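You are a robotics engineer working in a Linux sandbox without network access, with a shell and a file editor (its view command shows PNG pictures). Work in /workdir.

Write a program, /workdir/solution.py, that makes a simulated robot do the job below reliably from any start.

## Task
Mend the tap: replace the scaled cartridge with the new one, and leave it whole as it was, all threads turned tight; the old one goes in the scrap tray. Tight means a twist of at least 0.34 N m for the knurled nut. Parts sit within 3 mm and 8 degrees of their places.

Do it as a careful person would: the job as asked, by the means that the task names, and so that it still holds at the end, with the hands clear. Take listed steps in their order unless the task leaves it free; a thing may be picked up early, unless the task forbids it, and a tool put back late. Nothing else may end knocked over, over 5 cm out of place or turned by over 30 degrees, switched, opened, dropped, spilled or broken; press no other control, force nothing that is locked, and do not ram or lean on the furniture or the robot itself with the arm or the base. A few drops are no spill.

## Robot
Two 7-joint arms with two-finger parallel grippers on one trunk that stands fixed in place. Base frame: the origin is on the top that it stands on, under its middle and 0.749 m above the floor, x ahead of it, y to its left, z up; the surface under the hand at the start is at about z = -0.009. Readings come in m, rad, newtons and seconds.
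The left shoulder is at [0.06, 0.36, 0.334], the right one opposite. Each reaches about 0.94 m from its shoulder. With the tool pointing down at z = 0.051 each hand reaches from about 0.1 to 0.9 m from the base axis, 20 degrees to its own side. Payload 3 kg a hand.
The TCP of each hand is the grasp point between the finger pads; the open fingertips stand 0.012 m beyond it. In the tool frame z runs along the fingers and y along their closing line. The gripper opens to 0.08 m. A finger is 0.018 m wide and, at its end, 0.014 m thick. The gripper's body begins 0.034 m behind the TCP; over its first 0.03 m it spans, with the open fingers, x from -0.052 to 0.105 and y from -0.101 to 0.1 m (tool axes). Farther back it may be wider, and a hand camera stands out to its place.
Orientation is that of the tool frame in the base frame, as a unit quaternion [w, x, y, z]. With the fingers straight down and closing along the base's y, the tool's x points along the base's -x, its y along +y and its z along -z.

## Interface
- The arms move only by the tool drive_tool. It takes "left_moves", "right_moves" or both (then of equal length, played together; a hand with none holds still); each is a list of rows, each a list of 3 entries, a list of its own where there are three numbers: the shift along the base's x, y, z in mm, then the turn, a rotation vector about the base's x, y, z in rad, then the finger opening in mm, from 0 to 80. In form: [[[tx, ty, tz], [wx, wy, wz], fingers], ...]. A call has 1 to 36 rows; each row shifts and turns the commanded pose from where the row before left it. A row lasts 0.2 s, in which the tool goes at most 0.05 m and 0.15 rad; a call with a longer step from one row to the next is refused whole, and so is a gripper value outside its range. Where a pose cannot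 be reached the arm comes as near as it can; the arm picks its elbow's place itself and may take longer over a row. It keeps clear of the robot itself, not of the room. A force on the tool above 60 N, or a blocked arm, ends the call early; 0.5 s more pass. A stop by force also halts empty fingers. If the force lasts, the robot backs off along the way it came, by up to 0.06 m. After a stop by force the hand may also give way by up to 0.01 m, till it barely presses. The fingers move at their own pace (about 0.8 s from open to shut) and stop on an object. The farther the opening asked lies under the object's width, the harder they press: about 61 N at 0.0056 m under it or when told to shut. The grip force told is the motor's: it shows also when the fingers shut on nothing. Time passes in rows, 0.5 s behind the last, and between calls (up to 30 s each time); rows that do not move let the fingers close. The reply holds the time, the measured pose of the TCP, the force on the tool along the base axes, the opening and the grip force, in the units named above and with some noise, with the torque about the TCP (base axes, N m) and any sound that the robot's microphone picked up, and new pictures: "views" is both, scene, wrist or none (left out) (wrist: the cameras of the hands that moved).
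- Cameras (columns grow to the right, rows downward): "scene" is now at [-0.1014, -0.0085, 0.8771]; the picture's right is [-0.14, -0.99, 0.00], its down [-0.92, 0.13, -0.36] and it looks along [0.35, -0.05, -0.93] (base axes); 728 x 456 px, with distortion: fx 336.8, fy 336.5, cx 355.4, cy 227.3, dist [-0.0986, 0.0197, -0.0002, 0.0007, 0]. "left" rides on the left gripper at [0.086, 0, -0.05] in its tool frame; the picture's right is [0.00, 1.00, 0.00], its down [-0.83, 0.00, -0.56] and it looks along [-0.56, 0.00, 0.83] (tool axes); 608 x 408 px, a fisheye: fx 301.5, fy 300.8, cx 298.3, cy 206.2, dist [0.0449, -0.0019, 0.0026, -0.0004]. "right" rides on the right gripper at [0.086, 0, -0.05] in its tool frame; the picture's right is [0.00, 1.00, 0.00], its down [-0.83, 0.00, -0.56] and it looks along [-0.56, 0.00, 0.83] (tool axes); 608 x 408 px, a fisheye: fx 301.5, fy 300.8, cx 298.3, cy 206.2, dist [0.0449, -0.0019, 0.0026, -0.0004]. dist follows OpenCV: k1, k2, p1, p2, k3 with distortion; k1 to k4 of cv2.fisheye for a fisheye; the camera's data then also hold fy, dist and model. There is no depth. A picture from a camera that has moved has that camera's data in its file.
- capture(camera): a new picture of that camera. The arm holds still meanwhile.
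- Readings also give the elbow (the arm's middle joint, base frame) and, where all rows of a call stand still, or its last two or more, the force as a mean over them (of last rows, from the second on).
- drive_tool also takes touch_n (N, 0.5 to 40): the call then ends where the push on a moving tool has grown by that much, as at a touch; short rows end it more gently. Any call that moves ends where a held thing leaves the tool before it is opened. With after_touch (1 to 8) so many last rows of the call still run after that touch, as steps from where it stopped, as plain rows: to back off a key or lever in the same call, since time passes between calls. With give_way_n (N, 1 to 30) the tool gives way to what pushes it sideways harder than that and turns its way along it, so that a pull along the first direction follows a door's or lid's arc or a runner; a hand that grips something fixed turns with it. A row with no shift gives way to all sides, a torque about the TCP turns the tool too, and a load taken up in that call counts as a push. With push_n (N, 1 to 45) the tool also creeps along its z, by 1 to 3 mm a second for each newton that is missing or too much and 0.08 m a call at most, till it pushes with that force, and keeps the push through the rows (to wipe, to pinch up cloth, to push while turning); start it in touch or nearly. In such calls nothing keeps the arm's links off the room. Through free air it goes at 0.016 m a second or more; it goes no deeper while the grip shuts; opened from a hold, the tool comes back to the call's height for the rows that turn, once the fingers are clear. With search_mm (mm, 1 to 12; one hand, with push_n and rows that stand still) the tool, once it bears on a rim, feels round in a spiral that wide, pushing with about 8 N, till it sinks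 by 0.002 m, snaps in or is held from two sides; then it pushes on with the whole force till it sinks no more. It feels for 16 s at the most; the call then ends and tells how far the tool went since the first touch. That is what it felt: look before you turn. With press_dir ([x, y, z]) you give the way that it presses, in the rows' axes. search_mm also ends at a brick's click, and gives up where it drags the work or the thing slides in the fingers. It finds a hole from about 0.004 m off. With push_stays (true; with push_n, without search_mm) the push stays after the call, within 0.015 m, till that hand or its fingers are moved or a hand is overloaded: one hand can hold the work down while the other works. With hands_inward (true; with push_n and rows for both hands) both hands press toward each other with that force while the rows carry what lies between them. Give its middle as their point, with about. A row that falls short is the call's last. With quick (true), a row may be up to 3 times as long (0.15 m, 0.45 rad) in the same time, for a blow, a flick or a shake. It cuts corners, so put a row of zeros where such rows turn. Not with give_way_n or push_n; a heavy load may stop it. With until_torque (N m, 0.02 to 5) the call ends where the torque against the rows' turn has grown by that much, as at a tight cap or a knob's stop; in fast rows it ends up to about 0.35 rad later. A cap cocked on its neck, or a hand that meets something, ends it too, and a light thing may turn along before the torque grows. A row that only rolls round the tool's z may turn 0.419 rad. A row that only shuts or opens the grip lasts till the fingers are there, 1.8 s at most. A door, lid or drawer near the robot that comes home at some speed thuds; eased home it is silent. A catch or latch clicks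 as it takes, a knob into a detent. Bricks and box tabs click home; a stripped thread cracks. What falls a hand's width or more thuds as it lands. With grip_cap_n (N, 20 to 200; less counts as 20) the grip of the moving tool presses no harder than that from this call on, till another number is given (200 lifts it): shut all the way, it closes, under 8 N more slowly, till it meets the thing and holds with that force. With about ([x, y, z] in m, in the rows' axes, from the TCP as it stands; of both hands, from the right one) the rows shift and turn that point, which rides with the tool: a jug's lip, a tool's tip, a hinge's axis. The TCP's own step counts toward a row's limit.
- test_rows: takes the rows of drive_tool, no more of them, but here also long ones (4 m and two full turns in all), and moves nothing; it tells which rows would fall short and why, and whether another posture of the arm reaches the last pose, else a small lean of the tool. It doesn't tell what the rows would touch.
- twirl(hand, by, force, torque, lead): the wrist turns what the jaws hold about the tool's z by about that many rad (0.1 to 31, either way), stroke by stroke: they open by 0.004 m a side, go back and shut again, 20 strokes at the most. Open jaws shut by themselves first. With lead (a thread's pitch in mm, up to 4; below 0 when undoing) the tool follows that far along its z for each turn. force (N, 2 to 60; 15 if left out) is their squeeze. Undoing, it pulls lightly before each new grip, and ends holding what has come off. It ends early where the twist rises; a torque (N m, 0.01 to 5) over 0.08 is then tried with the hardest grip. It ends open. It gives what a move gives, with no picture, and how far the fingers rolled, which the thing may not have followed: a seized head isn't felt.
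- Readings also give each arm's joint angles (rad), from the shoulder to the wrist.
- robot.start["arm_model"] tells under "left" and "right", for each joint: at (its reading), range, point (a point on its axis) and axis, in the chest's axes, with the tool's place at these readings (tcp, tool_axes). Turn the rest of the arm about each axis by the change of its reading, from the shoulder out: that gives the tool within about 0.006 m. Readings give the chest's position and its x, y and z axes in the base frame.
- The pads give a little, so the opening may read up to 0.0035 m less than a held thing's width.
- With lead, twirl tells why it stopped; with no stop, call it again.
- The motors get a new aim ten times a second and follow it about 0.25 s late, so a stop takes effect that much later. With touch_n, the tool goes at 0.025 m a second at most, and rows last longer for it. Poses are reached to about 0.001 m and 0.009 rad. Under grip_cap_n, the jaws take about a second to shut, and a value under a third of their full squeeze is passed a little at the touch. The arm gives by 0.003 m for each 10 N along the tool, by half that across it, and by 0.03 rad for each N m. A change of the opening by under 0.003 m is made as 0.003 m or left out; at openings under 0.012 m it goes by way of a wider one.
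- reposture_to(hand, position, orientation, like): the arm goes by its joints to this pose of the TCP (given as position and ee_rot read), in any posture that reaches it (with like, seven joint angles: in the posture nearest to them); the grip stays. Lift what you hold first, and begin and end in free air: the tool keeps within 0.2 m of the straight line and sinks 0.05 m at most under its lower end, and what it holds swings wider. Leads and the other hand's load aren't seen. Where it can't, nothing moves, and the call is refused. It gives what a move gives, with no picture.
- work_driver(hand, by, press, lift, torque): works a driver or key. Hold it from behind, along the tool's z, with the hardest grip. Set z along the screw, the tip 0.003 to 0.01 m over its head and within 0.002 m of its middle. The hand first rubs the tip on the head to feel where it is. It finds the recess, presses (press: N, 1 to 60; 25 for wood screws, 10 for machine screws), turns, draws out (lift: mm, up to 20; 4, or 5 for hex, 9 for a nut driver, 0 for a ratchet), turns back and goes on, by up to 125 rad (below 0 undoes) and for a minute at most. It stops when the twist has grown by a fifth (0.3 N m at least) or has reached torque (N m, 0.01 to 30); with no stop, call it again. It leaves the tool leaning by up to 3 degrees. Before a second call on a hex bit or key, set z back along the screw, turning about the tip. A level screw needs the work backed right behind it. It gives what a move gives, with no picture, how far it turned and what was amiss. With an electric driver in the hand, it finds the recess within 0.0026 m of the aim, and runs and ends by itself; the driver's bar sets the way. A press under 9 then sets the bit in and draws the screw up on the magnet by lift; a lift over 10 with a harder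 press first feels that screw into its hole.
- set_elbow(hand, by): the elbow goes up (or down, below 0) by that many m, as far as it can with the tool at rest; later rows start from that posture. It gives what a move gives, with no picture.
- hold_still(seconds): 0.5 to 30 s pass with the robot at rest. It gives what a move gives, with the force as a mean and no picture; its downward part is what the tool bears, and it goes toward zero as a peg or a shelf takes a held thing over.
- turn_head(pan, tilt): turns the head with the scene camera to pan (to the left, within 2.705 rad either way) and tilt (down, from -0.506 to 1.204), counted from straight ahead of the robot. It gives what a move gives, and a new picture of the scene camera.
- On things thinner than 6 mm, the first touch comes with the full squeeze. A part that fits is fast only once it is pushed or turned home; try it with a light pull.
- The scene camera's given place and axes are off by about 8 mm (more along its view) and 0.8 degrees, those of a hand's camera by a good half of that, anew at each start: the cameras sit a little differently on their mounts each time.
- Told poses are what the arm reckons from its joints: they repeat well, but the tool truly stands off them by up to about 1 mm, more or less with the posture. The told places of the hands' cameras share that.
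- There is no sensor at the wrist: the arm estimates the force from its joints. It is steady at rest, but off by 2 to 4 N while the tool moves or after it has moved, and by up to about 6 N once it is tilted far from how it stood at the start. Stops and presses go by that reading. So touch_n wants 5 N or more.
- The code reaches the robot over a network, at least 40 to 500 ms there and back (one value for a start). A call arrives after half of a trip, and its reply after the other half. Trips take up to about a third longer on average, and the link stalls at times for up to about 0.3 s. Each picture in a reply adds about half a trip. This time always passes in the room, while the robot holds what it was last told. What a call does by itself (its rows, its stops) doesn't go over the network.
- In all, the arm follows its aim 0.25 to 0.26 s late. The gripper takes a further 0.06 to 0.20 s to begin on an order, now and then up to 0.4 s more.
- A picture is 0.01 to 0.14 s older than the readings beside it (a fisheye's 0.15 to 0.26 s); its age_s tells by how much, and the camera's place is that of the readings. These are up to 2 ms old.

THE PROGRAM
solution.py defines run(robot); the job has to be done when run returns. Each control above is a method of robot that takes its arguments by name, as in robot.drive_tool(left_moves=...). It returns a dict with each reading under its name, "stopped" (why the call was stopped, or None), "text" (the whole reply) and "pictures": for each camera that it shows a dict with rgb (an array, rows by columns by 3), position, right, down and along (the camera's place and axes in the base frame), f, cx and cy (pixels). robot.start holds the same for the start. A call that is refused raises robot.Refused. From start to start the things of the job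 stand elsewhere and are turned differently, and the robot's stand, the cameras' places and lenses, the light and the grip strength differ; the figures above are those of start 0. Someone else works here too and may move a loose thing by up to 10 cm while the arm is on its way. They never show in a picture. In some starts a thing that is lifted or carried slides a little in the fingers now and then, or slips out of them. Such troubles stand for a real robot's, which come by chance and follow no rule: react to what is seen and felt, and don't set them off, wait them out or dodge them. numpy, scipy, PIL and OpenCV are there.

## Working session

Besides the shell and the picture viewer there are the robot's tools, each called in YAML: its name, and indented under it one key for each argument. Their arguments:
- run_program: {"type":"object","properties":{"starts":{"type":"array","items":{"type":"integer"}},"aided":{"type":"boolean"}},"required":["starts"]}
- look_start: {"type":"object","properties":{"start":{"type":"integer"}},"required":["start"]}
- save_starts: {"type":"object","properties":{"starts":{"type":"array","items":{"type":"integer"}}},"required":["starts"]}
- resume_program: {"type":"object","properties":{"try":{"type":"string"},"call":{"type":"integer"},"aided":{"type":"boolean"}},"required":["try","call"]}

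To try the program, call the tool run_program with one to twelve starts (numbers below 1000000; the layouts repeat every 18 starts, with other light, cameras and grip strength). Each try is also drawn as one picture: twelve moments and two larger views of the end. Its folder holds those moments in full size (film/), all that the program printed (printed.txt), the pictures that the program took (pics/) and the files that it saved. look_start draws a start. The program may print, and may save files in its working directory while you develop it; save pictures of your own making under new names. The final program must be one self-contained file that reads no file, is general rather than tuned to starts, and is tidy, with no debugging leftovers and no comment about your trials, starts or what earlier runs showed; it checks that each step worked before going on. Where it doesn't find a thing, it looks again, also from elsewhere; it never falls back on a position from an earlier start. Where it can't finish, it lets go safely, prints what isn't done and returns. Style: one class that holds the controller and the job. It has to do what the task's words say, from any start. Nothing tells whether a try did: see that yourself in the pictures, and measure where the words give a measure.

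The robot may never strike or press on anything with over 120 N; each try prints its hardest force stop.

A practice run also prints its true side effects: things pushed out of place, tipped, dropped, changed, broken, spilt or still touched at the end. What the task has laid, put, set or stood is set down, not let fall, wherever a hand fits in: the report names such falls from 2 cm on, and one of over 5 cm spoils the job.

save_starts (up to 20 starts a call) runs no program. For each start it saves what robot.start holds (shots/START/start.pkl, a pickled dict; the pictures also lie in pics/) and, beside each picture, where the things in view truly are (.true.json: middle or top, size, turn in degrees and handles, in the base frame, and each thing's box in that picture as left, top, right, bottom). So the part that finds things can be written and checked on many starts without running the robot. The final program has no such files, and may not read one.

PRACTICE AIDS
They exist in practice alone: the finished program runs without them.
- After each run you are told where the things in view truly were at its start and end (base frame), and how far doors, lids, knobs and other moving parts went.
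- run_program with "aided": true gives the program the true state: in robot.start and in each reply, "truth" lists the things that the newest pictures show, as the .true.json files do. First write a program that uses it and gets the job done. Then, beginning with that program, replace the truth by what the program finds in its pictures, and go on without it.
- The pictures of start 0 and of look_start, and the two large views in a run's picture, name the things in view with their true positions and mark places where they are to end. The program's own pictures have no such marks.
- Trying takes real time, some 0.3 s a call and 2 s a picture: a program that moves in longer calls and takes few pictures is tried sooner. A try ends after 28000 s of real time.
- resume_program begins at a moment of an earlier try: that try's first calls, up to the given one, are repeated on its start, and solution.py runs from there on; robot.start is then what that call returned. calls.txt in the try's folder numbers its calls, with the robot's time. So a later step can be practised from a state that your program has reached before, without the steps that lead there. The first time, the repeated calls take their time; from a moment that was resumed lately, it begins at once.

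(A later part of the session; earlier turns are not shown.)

```bash
cd /workdir && sed -n 796,992p solution.py
```

```text
# ---------------------------------------------------------------- the job

class TapMender:
    """Works with the right hand. A step that goes wrong raises RuntimeError and is tried again."""

    def __init__(self, robot):
        self.robot = robot
        self.reading = robot.start
        self.sounds = ""
        self.opening = 80.0
        self.mount = CAMERA_MOUNT
        self.sightings = []
        self.site = self.tray = self.leaflet = self.wall = self.top = self.room = None
        self.scale = 1.12
        self.parts = parts_at(self.scale)
        self.lever, self.dome, self.ring, self.nut, self.old, self.new = self.parts
        for part in self.parts:
            part.pose, part.where = None, "lost" if part is self.new else "tap"
        self.held = self.grip = None
        self.attempt = 0

    def work(self):
        steps = [("find and measure the tap", self.survey),
                 ("take the lever off", lambda: self.bring(self.lever, "table")),
                 ("take the dome cover off", lambda: self.bring(self.dome, "table")),
                 ("measure the open tap", self.measure_open_tap),
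                 ("take the stop ring off", lambda: self.bring(self.ring, "table")),
                 ("take the knurled nut off", lambda: self.bring(self.nut, "table")),
                 ("put the old cartridge in the scrap tray", lambda: self.bring(self.old, "tray")),
                 ("put the new cartridge in", lambda: self.bring(self.new, "tap")),
                 ("screw the knurled nut tight", lambda: self.bring(self.nut, "tap")),
                 ("put the stop ring on", lambda: self.bring(self.ring, "tap")),
                 ("press the dome cover on", lambda: self.bring(self.dome, "tap")),
                 ("put the lever on", lambda: self.bring(self.lever, "tap"))]
        while steps and self.manage(*steps[0]):
            steps.pop(0)
        if not self.manage("take the hand clear", self.withdraw):
            steps.append(("take the hand clear", None))
        for name, _ in steps:
            print("Not done:", name)

    def manage(self, name, step):
        """Tries a step till it has worked, and tells whether it did."""
        for self.attempt in range(12):
            try:
                step()
            except (RuntimeError, ValueError, self.robot.Refused) as trouble:
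                print("Trouble:", trouble)
            else:
                print("Done:", name)
                return True
        return False

    # ------------------------------------------------------------ moving

    def measured(self, hand="right"):
        w, x, y, z = self.reading[hand + "_ee_rot"]
        return pose(1000 * np.array(self.reading[hand + "_position"]), Rotation.from_quat([x, y, z, w]).as_rotvec())

    def width(self):
        return 1000 * self.reading["right_gripper_width"]

    def is_empty(self):
        return self.width() < 0.85 * self.grip.width - 3

    def drive(self, rows, **options):
        """Plays the rows and tells whether they ran to their end."""
        complete = True
        while rows and complete:
            self.reading = self.robot.drive_tool(right_moves=rows[:36], **options)
            self.opening, rows = rows[:36][-1][2], rows[36:]
            self.sounds += str(self.reading.get("heard", ""))
            complete = not self.reading["stopped"] and "out of reach" not in self.reading["text"]
        if self.held:
            part = self.held
            part.pose = self.measured() @ self.grip.in_hand
            if self.is_empty() or "left the tool" in str(self.reading["stopped"]):
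                self.let_go(part)
                raise RuntimeError(f"the {part.name} slipped out of the fingers")
        return complete

    def move(self, target, step=35.0, **options):
        return self.drive(rows_of(line(self.measured(), target, step), self.opening), **options)

    def rise(self, height, step=12.0):
        target = raised(self.measured(), height)
        if height > 0 and not any(self.move(target, step) for _ in range(2)):
            raise RuntimeError("the hand was stopped on its way up")

    def set_fingers(self, opening, **options):
        self.drive(screw_rows(0, 0, opening), **options)

    def press(self, force):
        self.drive(screw_rows(0, 0, self.opening) * 8, push_n=force, press_dir=[0, 0, -1])

    def lower(self, target, beyond=0.0, step=3.0):
        """Goes down till it touches, at most so far beyond the target; gives the height left over the target."""
        gap = np.inf
        for _ in range(4):
            self.move(raised(target, -beyond), step, touch_n=6)
            before, gap = gap, self.measured()[2, 3] - target[2, 3]
            if gap < 1.5 or gap > before - 0.5:
                break
        return gap

    def obstacles(self, without=()):
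        """All that stands round the hand, as one shape in the base frame."""
        things = [(scaled(BOARD + BODY, self.scale), self.site), (TRAY, self.tray), (LEAFLET, self.leaflet),
                  (WALL, self.wall)]
        things += [(part.shape, part.pose) for part in self.parts
                   if part.where not in ("hand", "lost") and not any(part is other for other in without)]
        return ROBOT + [solid for shape, place in things if place is not None for solid in placed(shape, place)]

    def is_clear(self, path, opening, margin, without=(), load=True):
        """Whether hand, wrist and load keep that far from everything, and the hand's body from the table."""
        shape = self.obstacles(without)
        tips = skin(fingers(opening) + (placed(self.held.shape, self.grip.in_hand) if self.held and load else []))
        for tool in path:
            if (apply(tool, HAND_SKIN)[:, 2].min() < self.site[2, 3] + 5
                    or distance(shape, apply(tool, np.r_[HAND_SKIN, tips])).min() < margin
                    or distance(shape[len(ROBOT):], forearm_range(tool)).min() < min(54 + 4 * margin, 70)):
                return False
        return True

    def can_follow(self, path):
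        coarse = [path[index] for index in np.unique(np.linspace(0, len(path) - 1, 36).round().astype(int))]
        return "every row is in reach" in self.robot.test_rows(right_moves=rows_of(coarse, self.opening))["text"]

    def hub(self, height, roll=0.0):
        """The pose of the tool that high over the table on the tap's axis."""
        return tool_pose(self.site[:3, 3] + height * UP, easy_heading(self.site[:3, 3]) + roll)

    def arches(self, start, target):
        """Ways from over the start to over the target: ever higher ones, straight or by way of the tap."""
        hub = self.hub(280)
        if apart(start, target) < 30:
            yield [start, target]
        for height, via in ((135, []), (200, []), (260, []), (135, [hub]), (260, [hub]), (340, []), (420, [hub]),
                            (0, [hub])):
            yield [raised(tool, max(self.site[2, 3] + height - tool[2, 3], 0)) for tool in (start, *via, target)]

    def travel(self, target, opening=None, onward=()):
        """Goes to the target by a clear way, if there is one from which the arm also reaches the onward poses."""
        if not all(within_reach(tool, 0) for tool in (target, *onward)):
            return False
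        start, span = self.measured(), max(self.width(), opening or 0)
        for way in self.arches(start, target):
            if self.is_clear(line(target, way[-1], 18), span, 2) and all(
                    self.is_clear(line(a, b, 18)[1:], span, 13 if apart(a, b) > 30 else 3)
                    for a, b in zip(way, way[1:])):
                path = [start] + path_through([start, *way]) + path_through([way[-1], target], 18)
                if self.can_follow(path + path_through([target, *onward]) + [(target, *onward)[-1]]):
                    if not self.drive(rows_of(path, self.opening if opening is None else opening)):
                        raise RuntimeError("the arm was stopped on its way")
                    return True
        return False

    def align_arm(self, hand, swing):
        """Turns the shoulder to that angle and sets the elbow in line with it; the tool keeps its place."""
        _, _, _, elbow, _, wrist, roll = self.reading[hand + "_joint angles"]
        self.reading = self.robot.reposture_to(
            hand=hand, position=self.reading[hand + "_position"], orientation=self.reading[hand + "_ee_rot"],
            like=[float(swing), 0, 0, elbow, 0, wrist, roll])

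    def straighten_arm(self):
        """Aligns the arm high over the tap if its elbow has drifted aside."""
        if not self.held and abs(self.reading["right_joint angles"][2]) > 0.6 and self.travel(self.hub(380)):
            self.align_arm("right", bearing_of(self.site[:3, 3]))

    def awkwardness(self, tool):
        """Grows as the wrist nears leaflet or shoulder, or leaves the wished roll, which is another at each attempt."""
        forearm = forearm_range(tool)
        leeway, reach = distance(placed(LEAFLET, self.leaflet), forearm).min(), reach_to(forearm[0])
        return abs(roll_of(tool) - (-0.3, 0.6, -1.1)[self.attempt % 3]) - min(leeway, 160) / 40 - min(reach, 350) / 60

    def park_left_arm(self):
        if self.measured("left")[1, 3] < 750:
            stations = [self.measured("left"), tool_pose((350, 700, 450), 0.8), tool_pose((20, 820, 450), 1.6),
                        tool_pose((-280, 770, 450), 2.2)]
            rows = rows_of(path_through(stations), 80)
            for index in range(0, len(rows), 36):
                self.reading = self.robot.drive_tool(left_moves=rows[index:index + 36])
            self.align_arm("left", -2.3)
        if self.measured("left")[1, 3] < 600:
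            raise RuntimeError("the left arm did not get out of the way")

    def withdraw(self):
        """Sets down what the hand still holds, at worst right where it is, and takes the hand up."""
        if self.held and self.attempt < 6:
            self.bring(self.held, "table")
        elif self.held:
            self.lower(raised(self.measured(), self.site[2, 3] - self.measured()[2, 3]))
            self.let_go(self.held)
        if self.sightings and not self.travel(self.hub(340)):
            self.rise(60)

    # ------------------------------------------------------------ measuring the tap
```

```bash
cd /workdir && sed -n 1210,1643p solution.py
```

```text
    # ------------------------------------------------------------ handling

    def bring(self, part, goal):
        """Takes a part from wherever it is to the table, the tray or its seat in the tap."""
        self.straighten_arm()
        tried_often = self.held and self.attempt % 3 == 0
        if not self.held:
            self.grip = self.approach(part, goal)
            if self.grip:
                self.pick(part)
            elif part.where == goal == "tray":
                return
            else:
                self.pull_free(part)
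                raise RuntimeError(f"the hand could not get at the {part.name}")
        self.lift_clear()
        if goal != "table" and (tried_often or not self.suits(part, goal, self.grip)):
            self.set_down(part, "table")
            raise RuntimeError(f"the {part.name} needs another grip")
        if goal == "tap":
            self.insert(part)
        else:
            self.set_down(part, goal)

    def lowest_grip(self):
        """The height under which the palm would meet the cartridge's stem."""
        return self.site[2, 3] + STEM_TOP * self.scale - PALM + 1.2

    def over_tap(self):
        """The height at which a part's foot passes freely over the tap."""
        has_stem = "tap" in (self.old.where, self.new.where)
        return self.site[2, 3] + (STEM_TOP if has_stem else BODY[1].z1) * self.scale + 18

    def tools_at(self, part, height):
        """Poses of the tool that have the part between the fingers at that height over its foot, the best first."""
        point, in_tap, options = apply(part.pose, height * UP), part.where == "tap" and is_upright(part), []
        if in_tap and aside(point, self.site) < 1.5:
            point[:2] = self.site[:2, 3]
        point[2] = max(point[2], self.lowest_grip() if in_tap else self.ground_at(point)[1] + FINGERTIP + 1.3)
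        spins = part.spins if abs(part.pose[2, 2]) > np.cos(0.15) else (0, np.pi)
        pitches = (0,) if in_tap and part is not self.old else PITCHES
        for (rank, spin), pitch in itertools.product(enumerate(spins), pitches):
            tool = tool_pose(point + dip_of(pitch) * UP, facing_of(part) + spin, pitch)
            lift = max(self.site[2, 3] + 5.5 - apply(tool, HAND_SKIN)[:, 2].min(), 0)
            if within_reach(tool) and lift <= (0 if is_upright(part) else 5):
                in_hand = inverse(tool) @ part.pose
                slant = np.pi - lean_of(in_hand) + 3 * lean_of(stance(part, in_hand))
                change = np.linalg.norm(turn_between(self.measured(), tool))
                cost = 8 * slant + self.awkwardness(tool) + 0.5 * change + rank * (part is self.lever)
                options.append((cost, raised(tool, lift)))
        return [tool for _, tool in sorted(options, key=lambda option: option[0])]

    def grips(self, part):
        """Grips that would hold the part where it is and have room to get there, the best first."""
        stack = [other for other in self.parts if other.where == "tap"] if part.where == "tap" else [part]
        holds = part.holds[:1] if lean_of(part.pose) < 0.9 else part.holds[1:]
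        for (play, margin), (height, width) in itertools.product(((24, 4), (11, 1)), holds):
            opening = min(width + play, 80)
            for tool in self.tools_at(part, height):
                if self.is_clear(line(tool, raised(tool, 62), 15), opening, margin, stack):
                    yield Record(tool=tool, in_hand=inverse(tool) @ part.pose, width=width, opening=opening,
                                 square=is_upright(part))

    def go_above(self, part, goal):
        """Takes the open hand over a grip, if possible one that suits the goal; gives it, and whether it moved."""
        suited = (grip for spare in (35, 15) for grip in self.grips(part) if self.suits(part, goal, grip, spare))
        for grip in itertools.chain(suited, self.grips(part)):
            here, above = self.measured(), raised(grip.tool, 62)
            if apart(here, above) < 6 and np.linalg.norm(turn_between(here, above)) < 0.12:
                return grip, False
            if self.travel(above, grip.opening, [grip.tool]):
                return grip, True
        return None, False

    def approach(self, part, goal):
        """Brings the hand over a part till a fresh picture shows it right below; gives the grip, if there is one."""
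        views, empty = [], []

        def untried(point):
            return all(aside(point, place) > 25 for place in empty[1:])

        if part.where == "lost" and self.attempt % 3 == 2:
            part.where, part.pose = "tap", raised(self.site, part.seat)
        for _ in range(8):
            if part.where == "lost":
                views = [self.search(part, untried)]
            grip, moved = self.go_above(part, goal)
            if not moved and len(views) >= (1 if grip else 2):
                return grip
            view = self.look() if grip else next(self.lookouts(part.pose))
            views = [*views[-2:], view]
            if not self.sight(part, views):
                part.where, views = "lost", [view]
                empty.append(pose(middle_of(part)))
                self.spot([part], view, untried, 0.45)
            elif part.where != "tap":
                self.spot_newcomer(view, part.pose, part)
        raise RuntimeError(f"the {part.name} is not where it seemed to be")

    def ways_out(self, part):
        """Shifts by which a part could be dragged: first those after which it can be gripped, the roomiest ahead."""
        others, points, middle = self.obstacles([part]), apply(part.pose, part.skin), middle_of(part)
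        least = min(distance(others, points).min(), 0) - 1
        shifts = [shift for length in (40, 80, 120, 200) for shift in circle(length, 0, 24)[0]
                  if lookup(self.top, np.array([middle + shift]))[0]
                  and distance(others, np.linspace(points, points + shift, 14)).min() > least]
        shifts.sort(key=lambda shift: np.linalg.norm(shift) / 4 + abs(reach_to(middle + shift) - 500) / 2
                    - min(distance(others, middle + shift + 25 * UP), 85))
        for shift in shifts:
            if any(self.grips(Record(**{**vars(part), "pose": shifted(part.pose, shift)}))):
                yield shift
        yield from shifts

    def touches(self, part):
        """Poses and openings in which the hand can press on a part: with the fingers shut, or with one of them."""
        crest = apply(part.pose, part.middle * 0.6)
        crest[2] = apply(part.pose, part.skin)[:, 2].max() + FINGERTIP
        rolls = sorted(np.arange(-2.6, 2.7, 0.1), key=abs)
        for pitch, (opening, offset), roll in itertools.product(PITCHES, ((0, 0), (80, 47), (80, -47)), rolls):
            tool = tool_pose(crest + dip_of(pitch) * UP, easy_heading(crest) + roll, pitch) @ pose((0, offset, 0))
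            if within_reach(tool) and self.is_clear([tool, raised(tool, 40)], opening, 2):
                yield tool, opening

    def pull_free(self, part):
        """Drags a part to where the hand has more room, if there is a clear way to do so."""
        part.where = "lost"
        touches = list(itertools.islice(self.touches(part), 40))
        for shift in self.ways_out(part) if touches else ():
            for tool, opening in touches:
                way = [raised(tool, 40), tool, shifted(tool, shift), shifted(tool, shift + 120 * UP)]
                if self.is_clear(path_through(way), opening, 2) and self.travel(way[0], opening, way[1:]):
                    self.drag(part, tool, shift)
                    return

    def drag(self, part, tool, shift):
        """Sets the fingertips on a part, or one of them in the ring's hole, and draws it along the ground."""
        if self.lower(tool, beyond=9, step=2) > -7 or part is self.ring:
            start = self.measured()
            self.move(shifted(start, shift), 4, push_n=8, press_dir=[0, 0, -1])
            part.pose = shifted(part.pose, self.measured()[:3, 3] - start[:3, 3])
            self.settle(part)
        self.rise(40)

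    def pick(self, part):
        grip = self.grip
        self.opening = grip.opening
        self.move(raised(grip.tool, 54))
        if self.lower(grip.tool) > (3 if grip.square else 6):
            self.rise(raised(grip.tool, 62)[2, 3] - self.measured()[2, 3])
            raise RuntimeError(f"the hand met something on its way down to the {part.name}")
        self.set_fingers(0, grip_cap_n=min(part.squeeze + 15 * self.attempt * (part.where == "tap"), 200))
        if self.is_empty() or self.width() > grip.width + (3 if grip.square else 15):
            self.set_fingers(grip.opening)
            self.rise(62)
            part.where = "lost" if self.attempt % 2 else part.where
            raise RuntimeError(f"the fingers missed the {part.name}")
        if part is self.nut and part.where == "tap" and grip.tool[2, 3] < self.lowest_grip() + 6:
            part.pose = self.unscrew()
        self.take(part)

    def take(self, part):
        self.held, self.grip.in_hand, part.where = part, inverse(self.measured()) @ part.pose, "hand"
        self.rise(16, 4)

    def lift_clear(self):
        """Lifts the held part off its ground, or over the top of the tap if it is on or in that."""
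        points = apply(self.held.pose, self.held.skin)
        middle = points.mean(0)
        level = self.over_tap() if aside(middle, self.site) < 50 else self.ground_at(middle)[1] + 30
        self.rise(level - points[:, 2].min())

    def settle(self, part):
        """Takes it that a part has come to rest under the place where it last was: on the tap, or on the ground."""
        point, rest = middle_of(part), min(part.rests, key=lambda rest: abs(lean_of(rest) - lean_of(part.pose)))
        if aside(point, self.site) < 70 and point[2] > self.site[2, 3] + 90:
            part.where, height, rest = "tap", self.site[2, 3] + part.seat, pose()
        else:
            part.where, height = self.ground_at(point)
        yaw = facing_of(part) if lean_of(rest) else heading_of(part.pose)
        part.pose = pose((*point[:2], height), yaw * UP) @ rest

    def let_go(self, part):
        self.held = None
        self.settle(part)
        self.set_fingers(gap_for(self.grip.width))

    def rock_loose(self, angle):
        """Presses a part that clings to the pads down where it stands, and rocks the slightly open hand on it."""
        gap, axis = self.grip.width + 8, self.measured()[:3, 1]
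        self.set_fingers(gap)
        self.drive([[[0, 0, 0], (way * angle / 2 * axis).tolist(), gap] for way in (0, 0, 1, 1, -1, -1, -1, -1, 1, 1)],
                   push_n=20, press_dir=[0, 0, -1])

    def leave(self, part):
        """Lets go, sees that the part is free of both pads, and takes the hand up."""
        for angle in (0.1, 0.15, 0.2, 0.2):
            self.let_go(part)
            seen = self.sight(part, [self.look()])
            if self.width() - self.grip.width - 2 * abs(apply(inverse(self.measured()), middle_of(part))[1]) > 7:
                break
            self.rock_loose(angle)
        else:
            self.set_fingers(0)
            self.take(part)
            raise RuntimeError(f"the {part.name} clings to the fingers")
        self.rise(62)
        if not self.sight(part, [self.look()]) and not seen:
            raise RuntimeError(f"the {part.name} is not where it was let go")

    def free_spots(self):
        """Points of the table where a part can wait; those near the tap with room for the arm come first."""
        points, room = MAP[::4, ::4].reshape(-1, 3) + self.site[2, 3] * UP, self.room[::4, ::4].ravel()
        room = np.minimum(room + 10, distance(self.obstacles(), points + 5 * UP))
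        reach, left = reach_to(points), reach_to(points * [1, -1, 1])
        usable = (room > 50) & (reach > 365) & (reach < 690) & (left > 280) & (np.abs(points[:, 0] - 375) < 205)
        points, room, spots = points[usable], room[usable], []
        leeway = distance(placed(LEAFLET, self.leaflet), points + 200 * UP)
        cost = (np.linalg.norm(points - self.site[:3, 3], axis=1) + 0.6 * np.maximum(reach_to(points), 550)
                - 4 * np.minimum(room, 85) - 5 * np.minimum(leeway, 175))
        for point in points[np.argsort(cost)]:
            if all(np.linalg.norm(point - other) > 40 for other in spots):
                spots.append(point)
                yield point

    def places(self, part, goal, grip, spare=10.0):
        """Poses at the goal in which this grip could leave the part with room to spare, the best first."""
        to_tool, gap = inverse(grip.in_hand), gap_for(grip.width)

        def handiest(places):
            return sorted(places, key=lambda place: self.awkwardness(place @ to_tool))

        if goal == "tap":
            seats = (self.site @ pose(part.seat * UP, yaw * UP) for yaw in part.seatings)
            options = handiest(seat for seat in seats if grip.square and to_tool[2, 2] < -0.97
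                               and abs(roll_of(seat @ to_tool) + 0.3) < 2.25 - spare / 200)
        else:
            spots = list(itertools.islice(self.free_spots(), 25)) if goal == "table" else apply(self.tray, TRAY_SPOTS)
            rest = stance(part, grip.in_hand, 0 if grip.square or goal == "table" else np.pi / 2)
            options = (place for spot in spots
                       for place in handiest(pose(spot, yaw * UP) @ rest for yaw in np.radians(range(0, 360, 20))))
        for place in options:
            tool = place @ to_tool
            margin, without, load = (3, self.parts, False) if goal == "tap" else (9, [part], True)
            if (within_reach(tool, spare) and within_reach(raised(tool, 62), spare)
                    and self.is_clear(line(tool, raised(tool, 62), 20), gap, margin + spare / 10, without, load)
                    and self.is_clear(laying_path(part, place, grip.in_hand), gap, margin, without, False)):
                yield place

    def suits(self, part, goal, grip, spare=10.0):
        return next(self.places(part, goal, grip, spare), None) is not None

    def carry_over(self, goal, height):
        """Takes the held part that high over a place at the goal; gives the pose it is to stand in, and a view."""
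        for place in itertools.islice(self.places(self.held, goal, self.grip), 60):
            tool = place @ inverse(self.grip.in_hand)
            if self.travel(raised(tool, height), onward=[tool]):
                view = self.look()
                self.check_grip(view)
                return place, view
        raise RuntimeError(f"the hand can't bring the {self.held.name} to the {goal} in this grip")

    def set_down(self, part, goal):
        place, view = self.carry_over(goal, 60)
        tray = self.tray
        if goal == "tray" and not self.spot_tray(view):
            self.search_tray()
        if apart(tray, self.tray) > 12 or self.spot_newcomer(view, place, part):
            raise RuntimeError(f"things stand otherwise than thought where the {part.name} was to go")
        tool = place @ inverse(self.grip.in_hand)
        if not self.travel(raised(tool, 50), onward=[tool]):
            raise RuntimeError(f"the {part.name} has turned too far in the fingers")
        self.lower(raised(tool, 14))
        if self.lower(tool, beyond=12, step=1) > min(9 + 4 * self.attempt, 19):
            self.room = np.minimum(self.room, np.linalg.norm(MAP - place[:3, 3], axis=-1))
            self.rise(40)
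            raise RuntimeError(f"something is in the way under the {part.name}")
        if needs_prop(part, self.grip.in_hand):
            self.lay_down(part)
        self.leave(part)
        if goal == "tray" and self.spot_tray(self.look()):
            part.where = self.ground_at(middle_of(part))[0]
        if part.where != goal or goal == "table" and not is_upright(part):
            raise RuntimeError(f"the {part.name} does not stand on the {goal}")

    def lay_down(self, part):
        """Eases a propped part over onto its foot, with a grip so light that it can pivot."""
        path = laying_path(part, part.pose, self.grip.in_hand)
        upright = turned(part.pose, lean_of(part.pose) * righting_axis(part.pose))
        self.move(path[0], push_n=10, press_dir=[0, 0, -1], grip_cap_n=20)
        self.drive(rows_of([self.measured(), *path[1:]], 0))
        part.pose = shifted(upright, path[-1][:3, 3] - upright[:3, 3])

    def insert(self, part):
        """Takes the held part over the tap, feels it down into its seat and makes it fast."""
        lift = self.over_tap() - self.site[2, 3] - part.seat
        seat, _ = self.carry_over("tap", lift)
        landing = THREAD_LENGTH * self.scale if part is self.nut else 0
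        tool = raised(turned(seat, next(part.twists) * UP), landing) @ inverse(self.grip.in_hand)
        if not self.suits(part, "tap", self.grip, 0):
            raise RuntimeError(f"the {part.name} has turned too far in the fingers")
        self.sounds = ""
        self.move(raised(tool, lift - landing - 6))
        gap = self.lower(tool, beyond=min(3, tool[2, 3] - self.lowest_grip()), step=2)
        for _ in range(0 if "snap" in self.sounds else 3):
            self.drive(screw_rows(0, 0, 0) * 3, push_n=part.push, search_mm=4, press_dir=[0, 0, -1])
            before, gap = gap, self.measured()[2, 3] - tool[2, 3]
            if gap < 2 or gap > before - 1:
                break
        if gap > 4:
            raise RuntimeError(f"the {part.name} stopped {gap:.0f} mm over its seat")
        twist = self.screw_on() if part is self.nut else None
        self.leave(part)
        if part.pose[2, 3] > seat[2, 3] + (4 if part is self.dome else 3):
            raise RuntimeError(f"the {part.name} is not down in its seat")
        if part.period and abs(wrapped(yaw_of(part.pose) - yaw_of(seat), part.period)) > np.radians(7):
            raise RuntimeError(f"the {part.name} sits turned")
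        if part is self.nut:
            self.make_tight(twist)
        if part is self.dome and "snap" not in self.sounds:
            self.press_dome()

    def press_dome(self):
        """Presses on the dome cover with the fingertips till it snaps home."""
        top = self.site[:3, 3] + (self.dome.seat + DOME[-1].z1 * self.scale + FINGERTIP) * UP
        self.set_fingers(24 * self.scale)
        self.lower(tool_pose(top, heading_of(self.measured())), beyond=2, step=2)
        for push in (25, 35, 45):
            if "snap" not in self.sounds:
                self.press(push)
        if "snap" not in self.sounds:
            self.lower(self.measured(), beyond=8, step=0.5)
        self.press(3)
        self.rise(50)
        if "snap" not in self.sounds:
            raise RuntimeError("the dome cover did not snap home")

    # ------------------------------------------------------------ the nut

    def stroke(self):
        """The headings between which the hand can turn the nut freely, and how far that takes it along."""
        point = np.array([*self.site[:2, 3], self.lowest_grip()])
        headings = easy_heading(point) + np.linspace(-1.75, 1.75, 15)
        runs = itertools.groupby(
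            headings, lambda heading: self.is_clear([tool_pose(point, heading)], 70, 8, self.parts, False))
        widest = max((list(run) for free, run in runs if free), key=len, default=[])
        if len(widest) < 3:
            raise RuntimeError("there is no room to turn the nut")
        return widest[0], widest[-1], THREAD_PITCH * (widest[-1] - widest[0]) / (2 * np.pi)

    def shut_on_nut(self):
        self.set_fingers(0, grip_cap_n=self.nut.squeeze)
        if abs(self.width() - self.nut.width) > 3:
            self.set_fingers(gap_for(self.nut.width))
            raise RuntimeError("the fingers missed the nut")

    def regrip_nut(self, heading, height):
        """Lets the nut go, turns the hand to the heading and grips again."""
        gap, tool = self.nut.width + 11, self.measured()
        grip = tool_pose((*self.site[:2, 3], self.lowest_grip() + height), heading)
        self.drive(screw_rows(0, 0, gap) + screw_rows(roll_of(grip) - roll_of(tool), grip[2, 3] - tool[2, 3] + 1, gap))
        self.move(grip)
        self.shut_on_nut()

    def strain_nut(self, way):
        """Turns the nut in small steps (way 1 undoes, -1 tightens); gives the twist that it bore."""
        def torque(angle, opening):
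            self.drive(screw_rows(way * angle, 0, opening))
            return -way * self.reading["right_wrist_torque"][2]

        gap = self.nut.width + 11
        self.drive(screw_rows(0, 0, gap) + screw_rows(-0.4 * way, 0, gap))
        idle = np.mean([torque(0.04, gap) for _ in range(4)])
        self.shut_on_nut()
        twists = [0, 0, 0]
        while len(twists) < 14 and max(twists) < 3 * TIGHT:
            twists.append(torque(0.05, 0) - idle)
        self.set_fingers(gap)
        return max(twists) if max(twists) >= 3 * TIGHT else np.mean(sorted(twists)[-3:])

    def strain_nut_from_aside(self, way):
        """The same with a leaning hand, whose pads reach further down the nut; gives 0 if there is no room."""
        gap, point = self.nut.width + 11, self.site[:3, 3] + (STEM_TOP * self.scale - 47.5) * UP
        rolls = sorted(np.arange(-2.4, 2.5, 0.3), key=lambda roll: abs(roll - 0.6))
        for pitch, roll in itertools.product((1.0, -1.0), rolls):
            grip = tool_pose(point, easy_heading(point) + roll, pitch)
            sweep = [turned(grip, angle * UP) for angle in np.linspace(-0.4, 0.4, 7)]
            if (self.is_clear(sweep + line(grip, raised(grip, 80), 15), gap, 3, [self.nut, self.old, self.new])
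                    and self.travel(raised(grip, 80), gap, [grip, *sweep])):
                twist = self.strain_nut(way) if self.lower(grip) < 4 else 0
                self.rise(80)
                return twist
        return 0

    def unscrew(self):
        """Turns the nut back, stroke by stroke, till it follows a light pull; gives its pose."""
        first, last, lead = self.stroke()
        for _ in range(int(1.6 * THREAD_LENGTH / lead)):
            self.regrip_nut(first, 0)
            self.drive(screw_rows(last - first, lead, 0))
            before = self.measured()[2, 3]
            self.drive(screw_rows(0, 3.5, 0))
            risen = self.measured()[2, 3] - before
            if risen > 2.5:
                return raised(self.site, self.nut.seat + THREAD_LENGTH * self.scale + risen)
            self.drive(screw_rows(0, -3.5, 0))
        self.set_fingers(gap_for(self.nut.width))
        self.rise(62)
        self.strain_nut_from_aside(1)
        raise RuntimeError("the nut has not come off")

    def screw_on(self):
        """Turns the nut down, stroke by stroke, till it stops; gives the twist that it bore."""
        self.held, self.nut.where = None, "tap"
        last, first, lead = self.stroke()
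        for count in range(int(1.5 * THREAD_LENGTH / lead) + 1):
            self.regrip_nut(first, max(THREAD_LENGTH - count * lead, lead))
            free = self.drive(screw_rows(0, -1, 0) + screw_rows(last - first, -lead, 0), until_torque=0.55)
            if free:
                self.drive(screw_rows(0, 1, 0))
            elif (twist := self.strain_nut(-1)) > TIGHT:
                return twist
        return self.strain_nut(-1)

    def make_tight(self, twist):
        """Tightens the nut further unless it has borne well over the twist asked for."""
        if twist < 2.2 * TIGHT:
            twist = max(twist, self.strain_nut_from_aside(-1))
        if twist < 1.25 * TIGHT:
            raise RuntimeError(f"the nut bears only {twist:.2f} N m")
        print(f"The nut bears {twist:.2f} N m")


def run(robot):
    TapMender(robot).work()
```

```bash
cd /workdir && ls runs/067_start141/pics | tail -60 | tr '\n' ' '; ls runs/067_start141/film
```

```text
306_right.json 306_right.png 314_right.json 314_right.png 320_right.json 320_right.png 322_right.json 322_right.png 325_right.json 325_right.png 334_right.json 334_right.png 340_right.json 340_right.png 342_right.json 342_right.png 349_right.json 349_right.png 357_right.json 357_right.png 365_right.json 365_right.png 369_right.json 369_right.png 373_right.json 373_right.png 377_right.json 377_right.png 385_right.json 385_right.png 393_right.json 393_right.png 397_right.json 397_right.png 401_right.json 401_right.png 405_right.json 405_right.png 415_right.json 415_right.png 424_right.json 424_right.png 431_right.json 431_right.png 436_right.json 436_right.png 440_right.json 440_right.png 444_right.json 444_right.png 446_right.json 446_right.png 449_right.json 449_right.png 457_right.json 457_right.png 463_right.json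 463_right.png 465_right.json 465_right.png 00_0s.png
01_23s.png
02_74s.png
03_96s.png
04_145s.png
05_191s.png
06_289s.png
07_367s.png
08_519s.png
09_652s.png
10_854s.png
11_927s.png
```

```bash
cd /workdir && python3 - <<'E'
from PIL import Image, ImageDraw
names=[349,357,365,369,373,377,385,393,397,401,405,415,424,431,436,440,444,446,449,457]
W,H=380,255
sheet=Image.new('RGB',(W*4,H*5))
for i,n in enumerate(names):
    im=Image.open(f'runs/067_start141/pics/{n}_right.png').crop((114,153,494,408))
    ImageDraw.Draw(im).text((4,4),str(n),fill=(255,255,0))
    sheet.paste(im,(W*(i%4),H*(i//4)))
sheet.save('/tmp/s141.png')
E
```

```text
(no output)
```

View /tmp/s141.png

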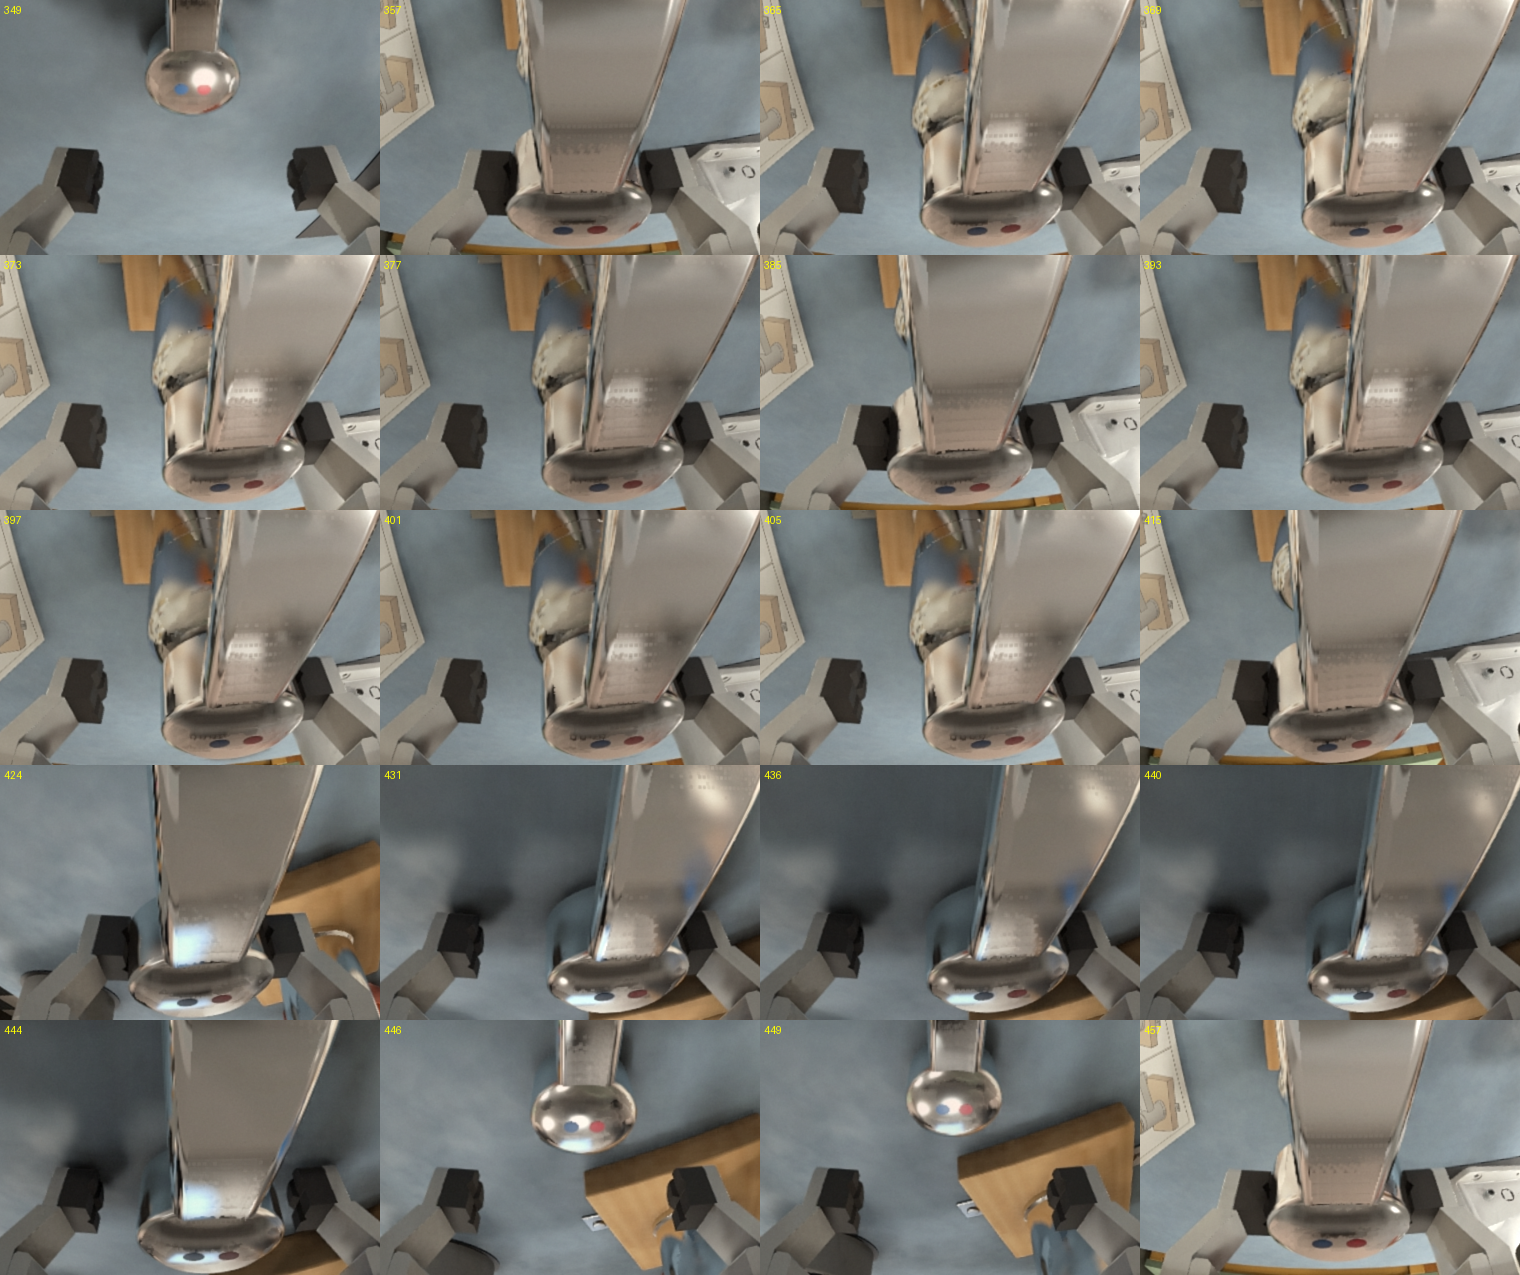

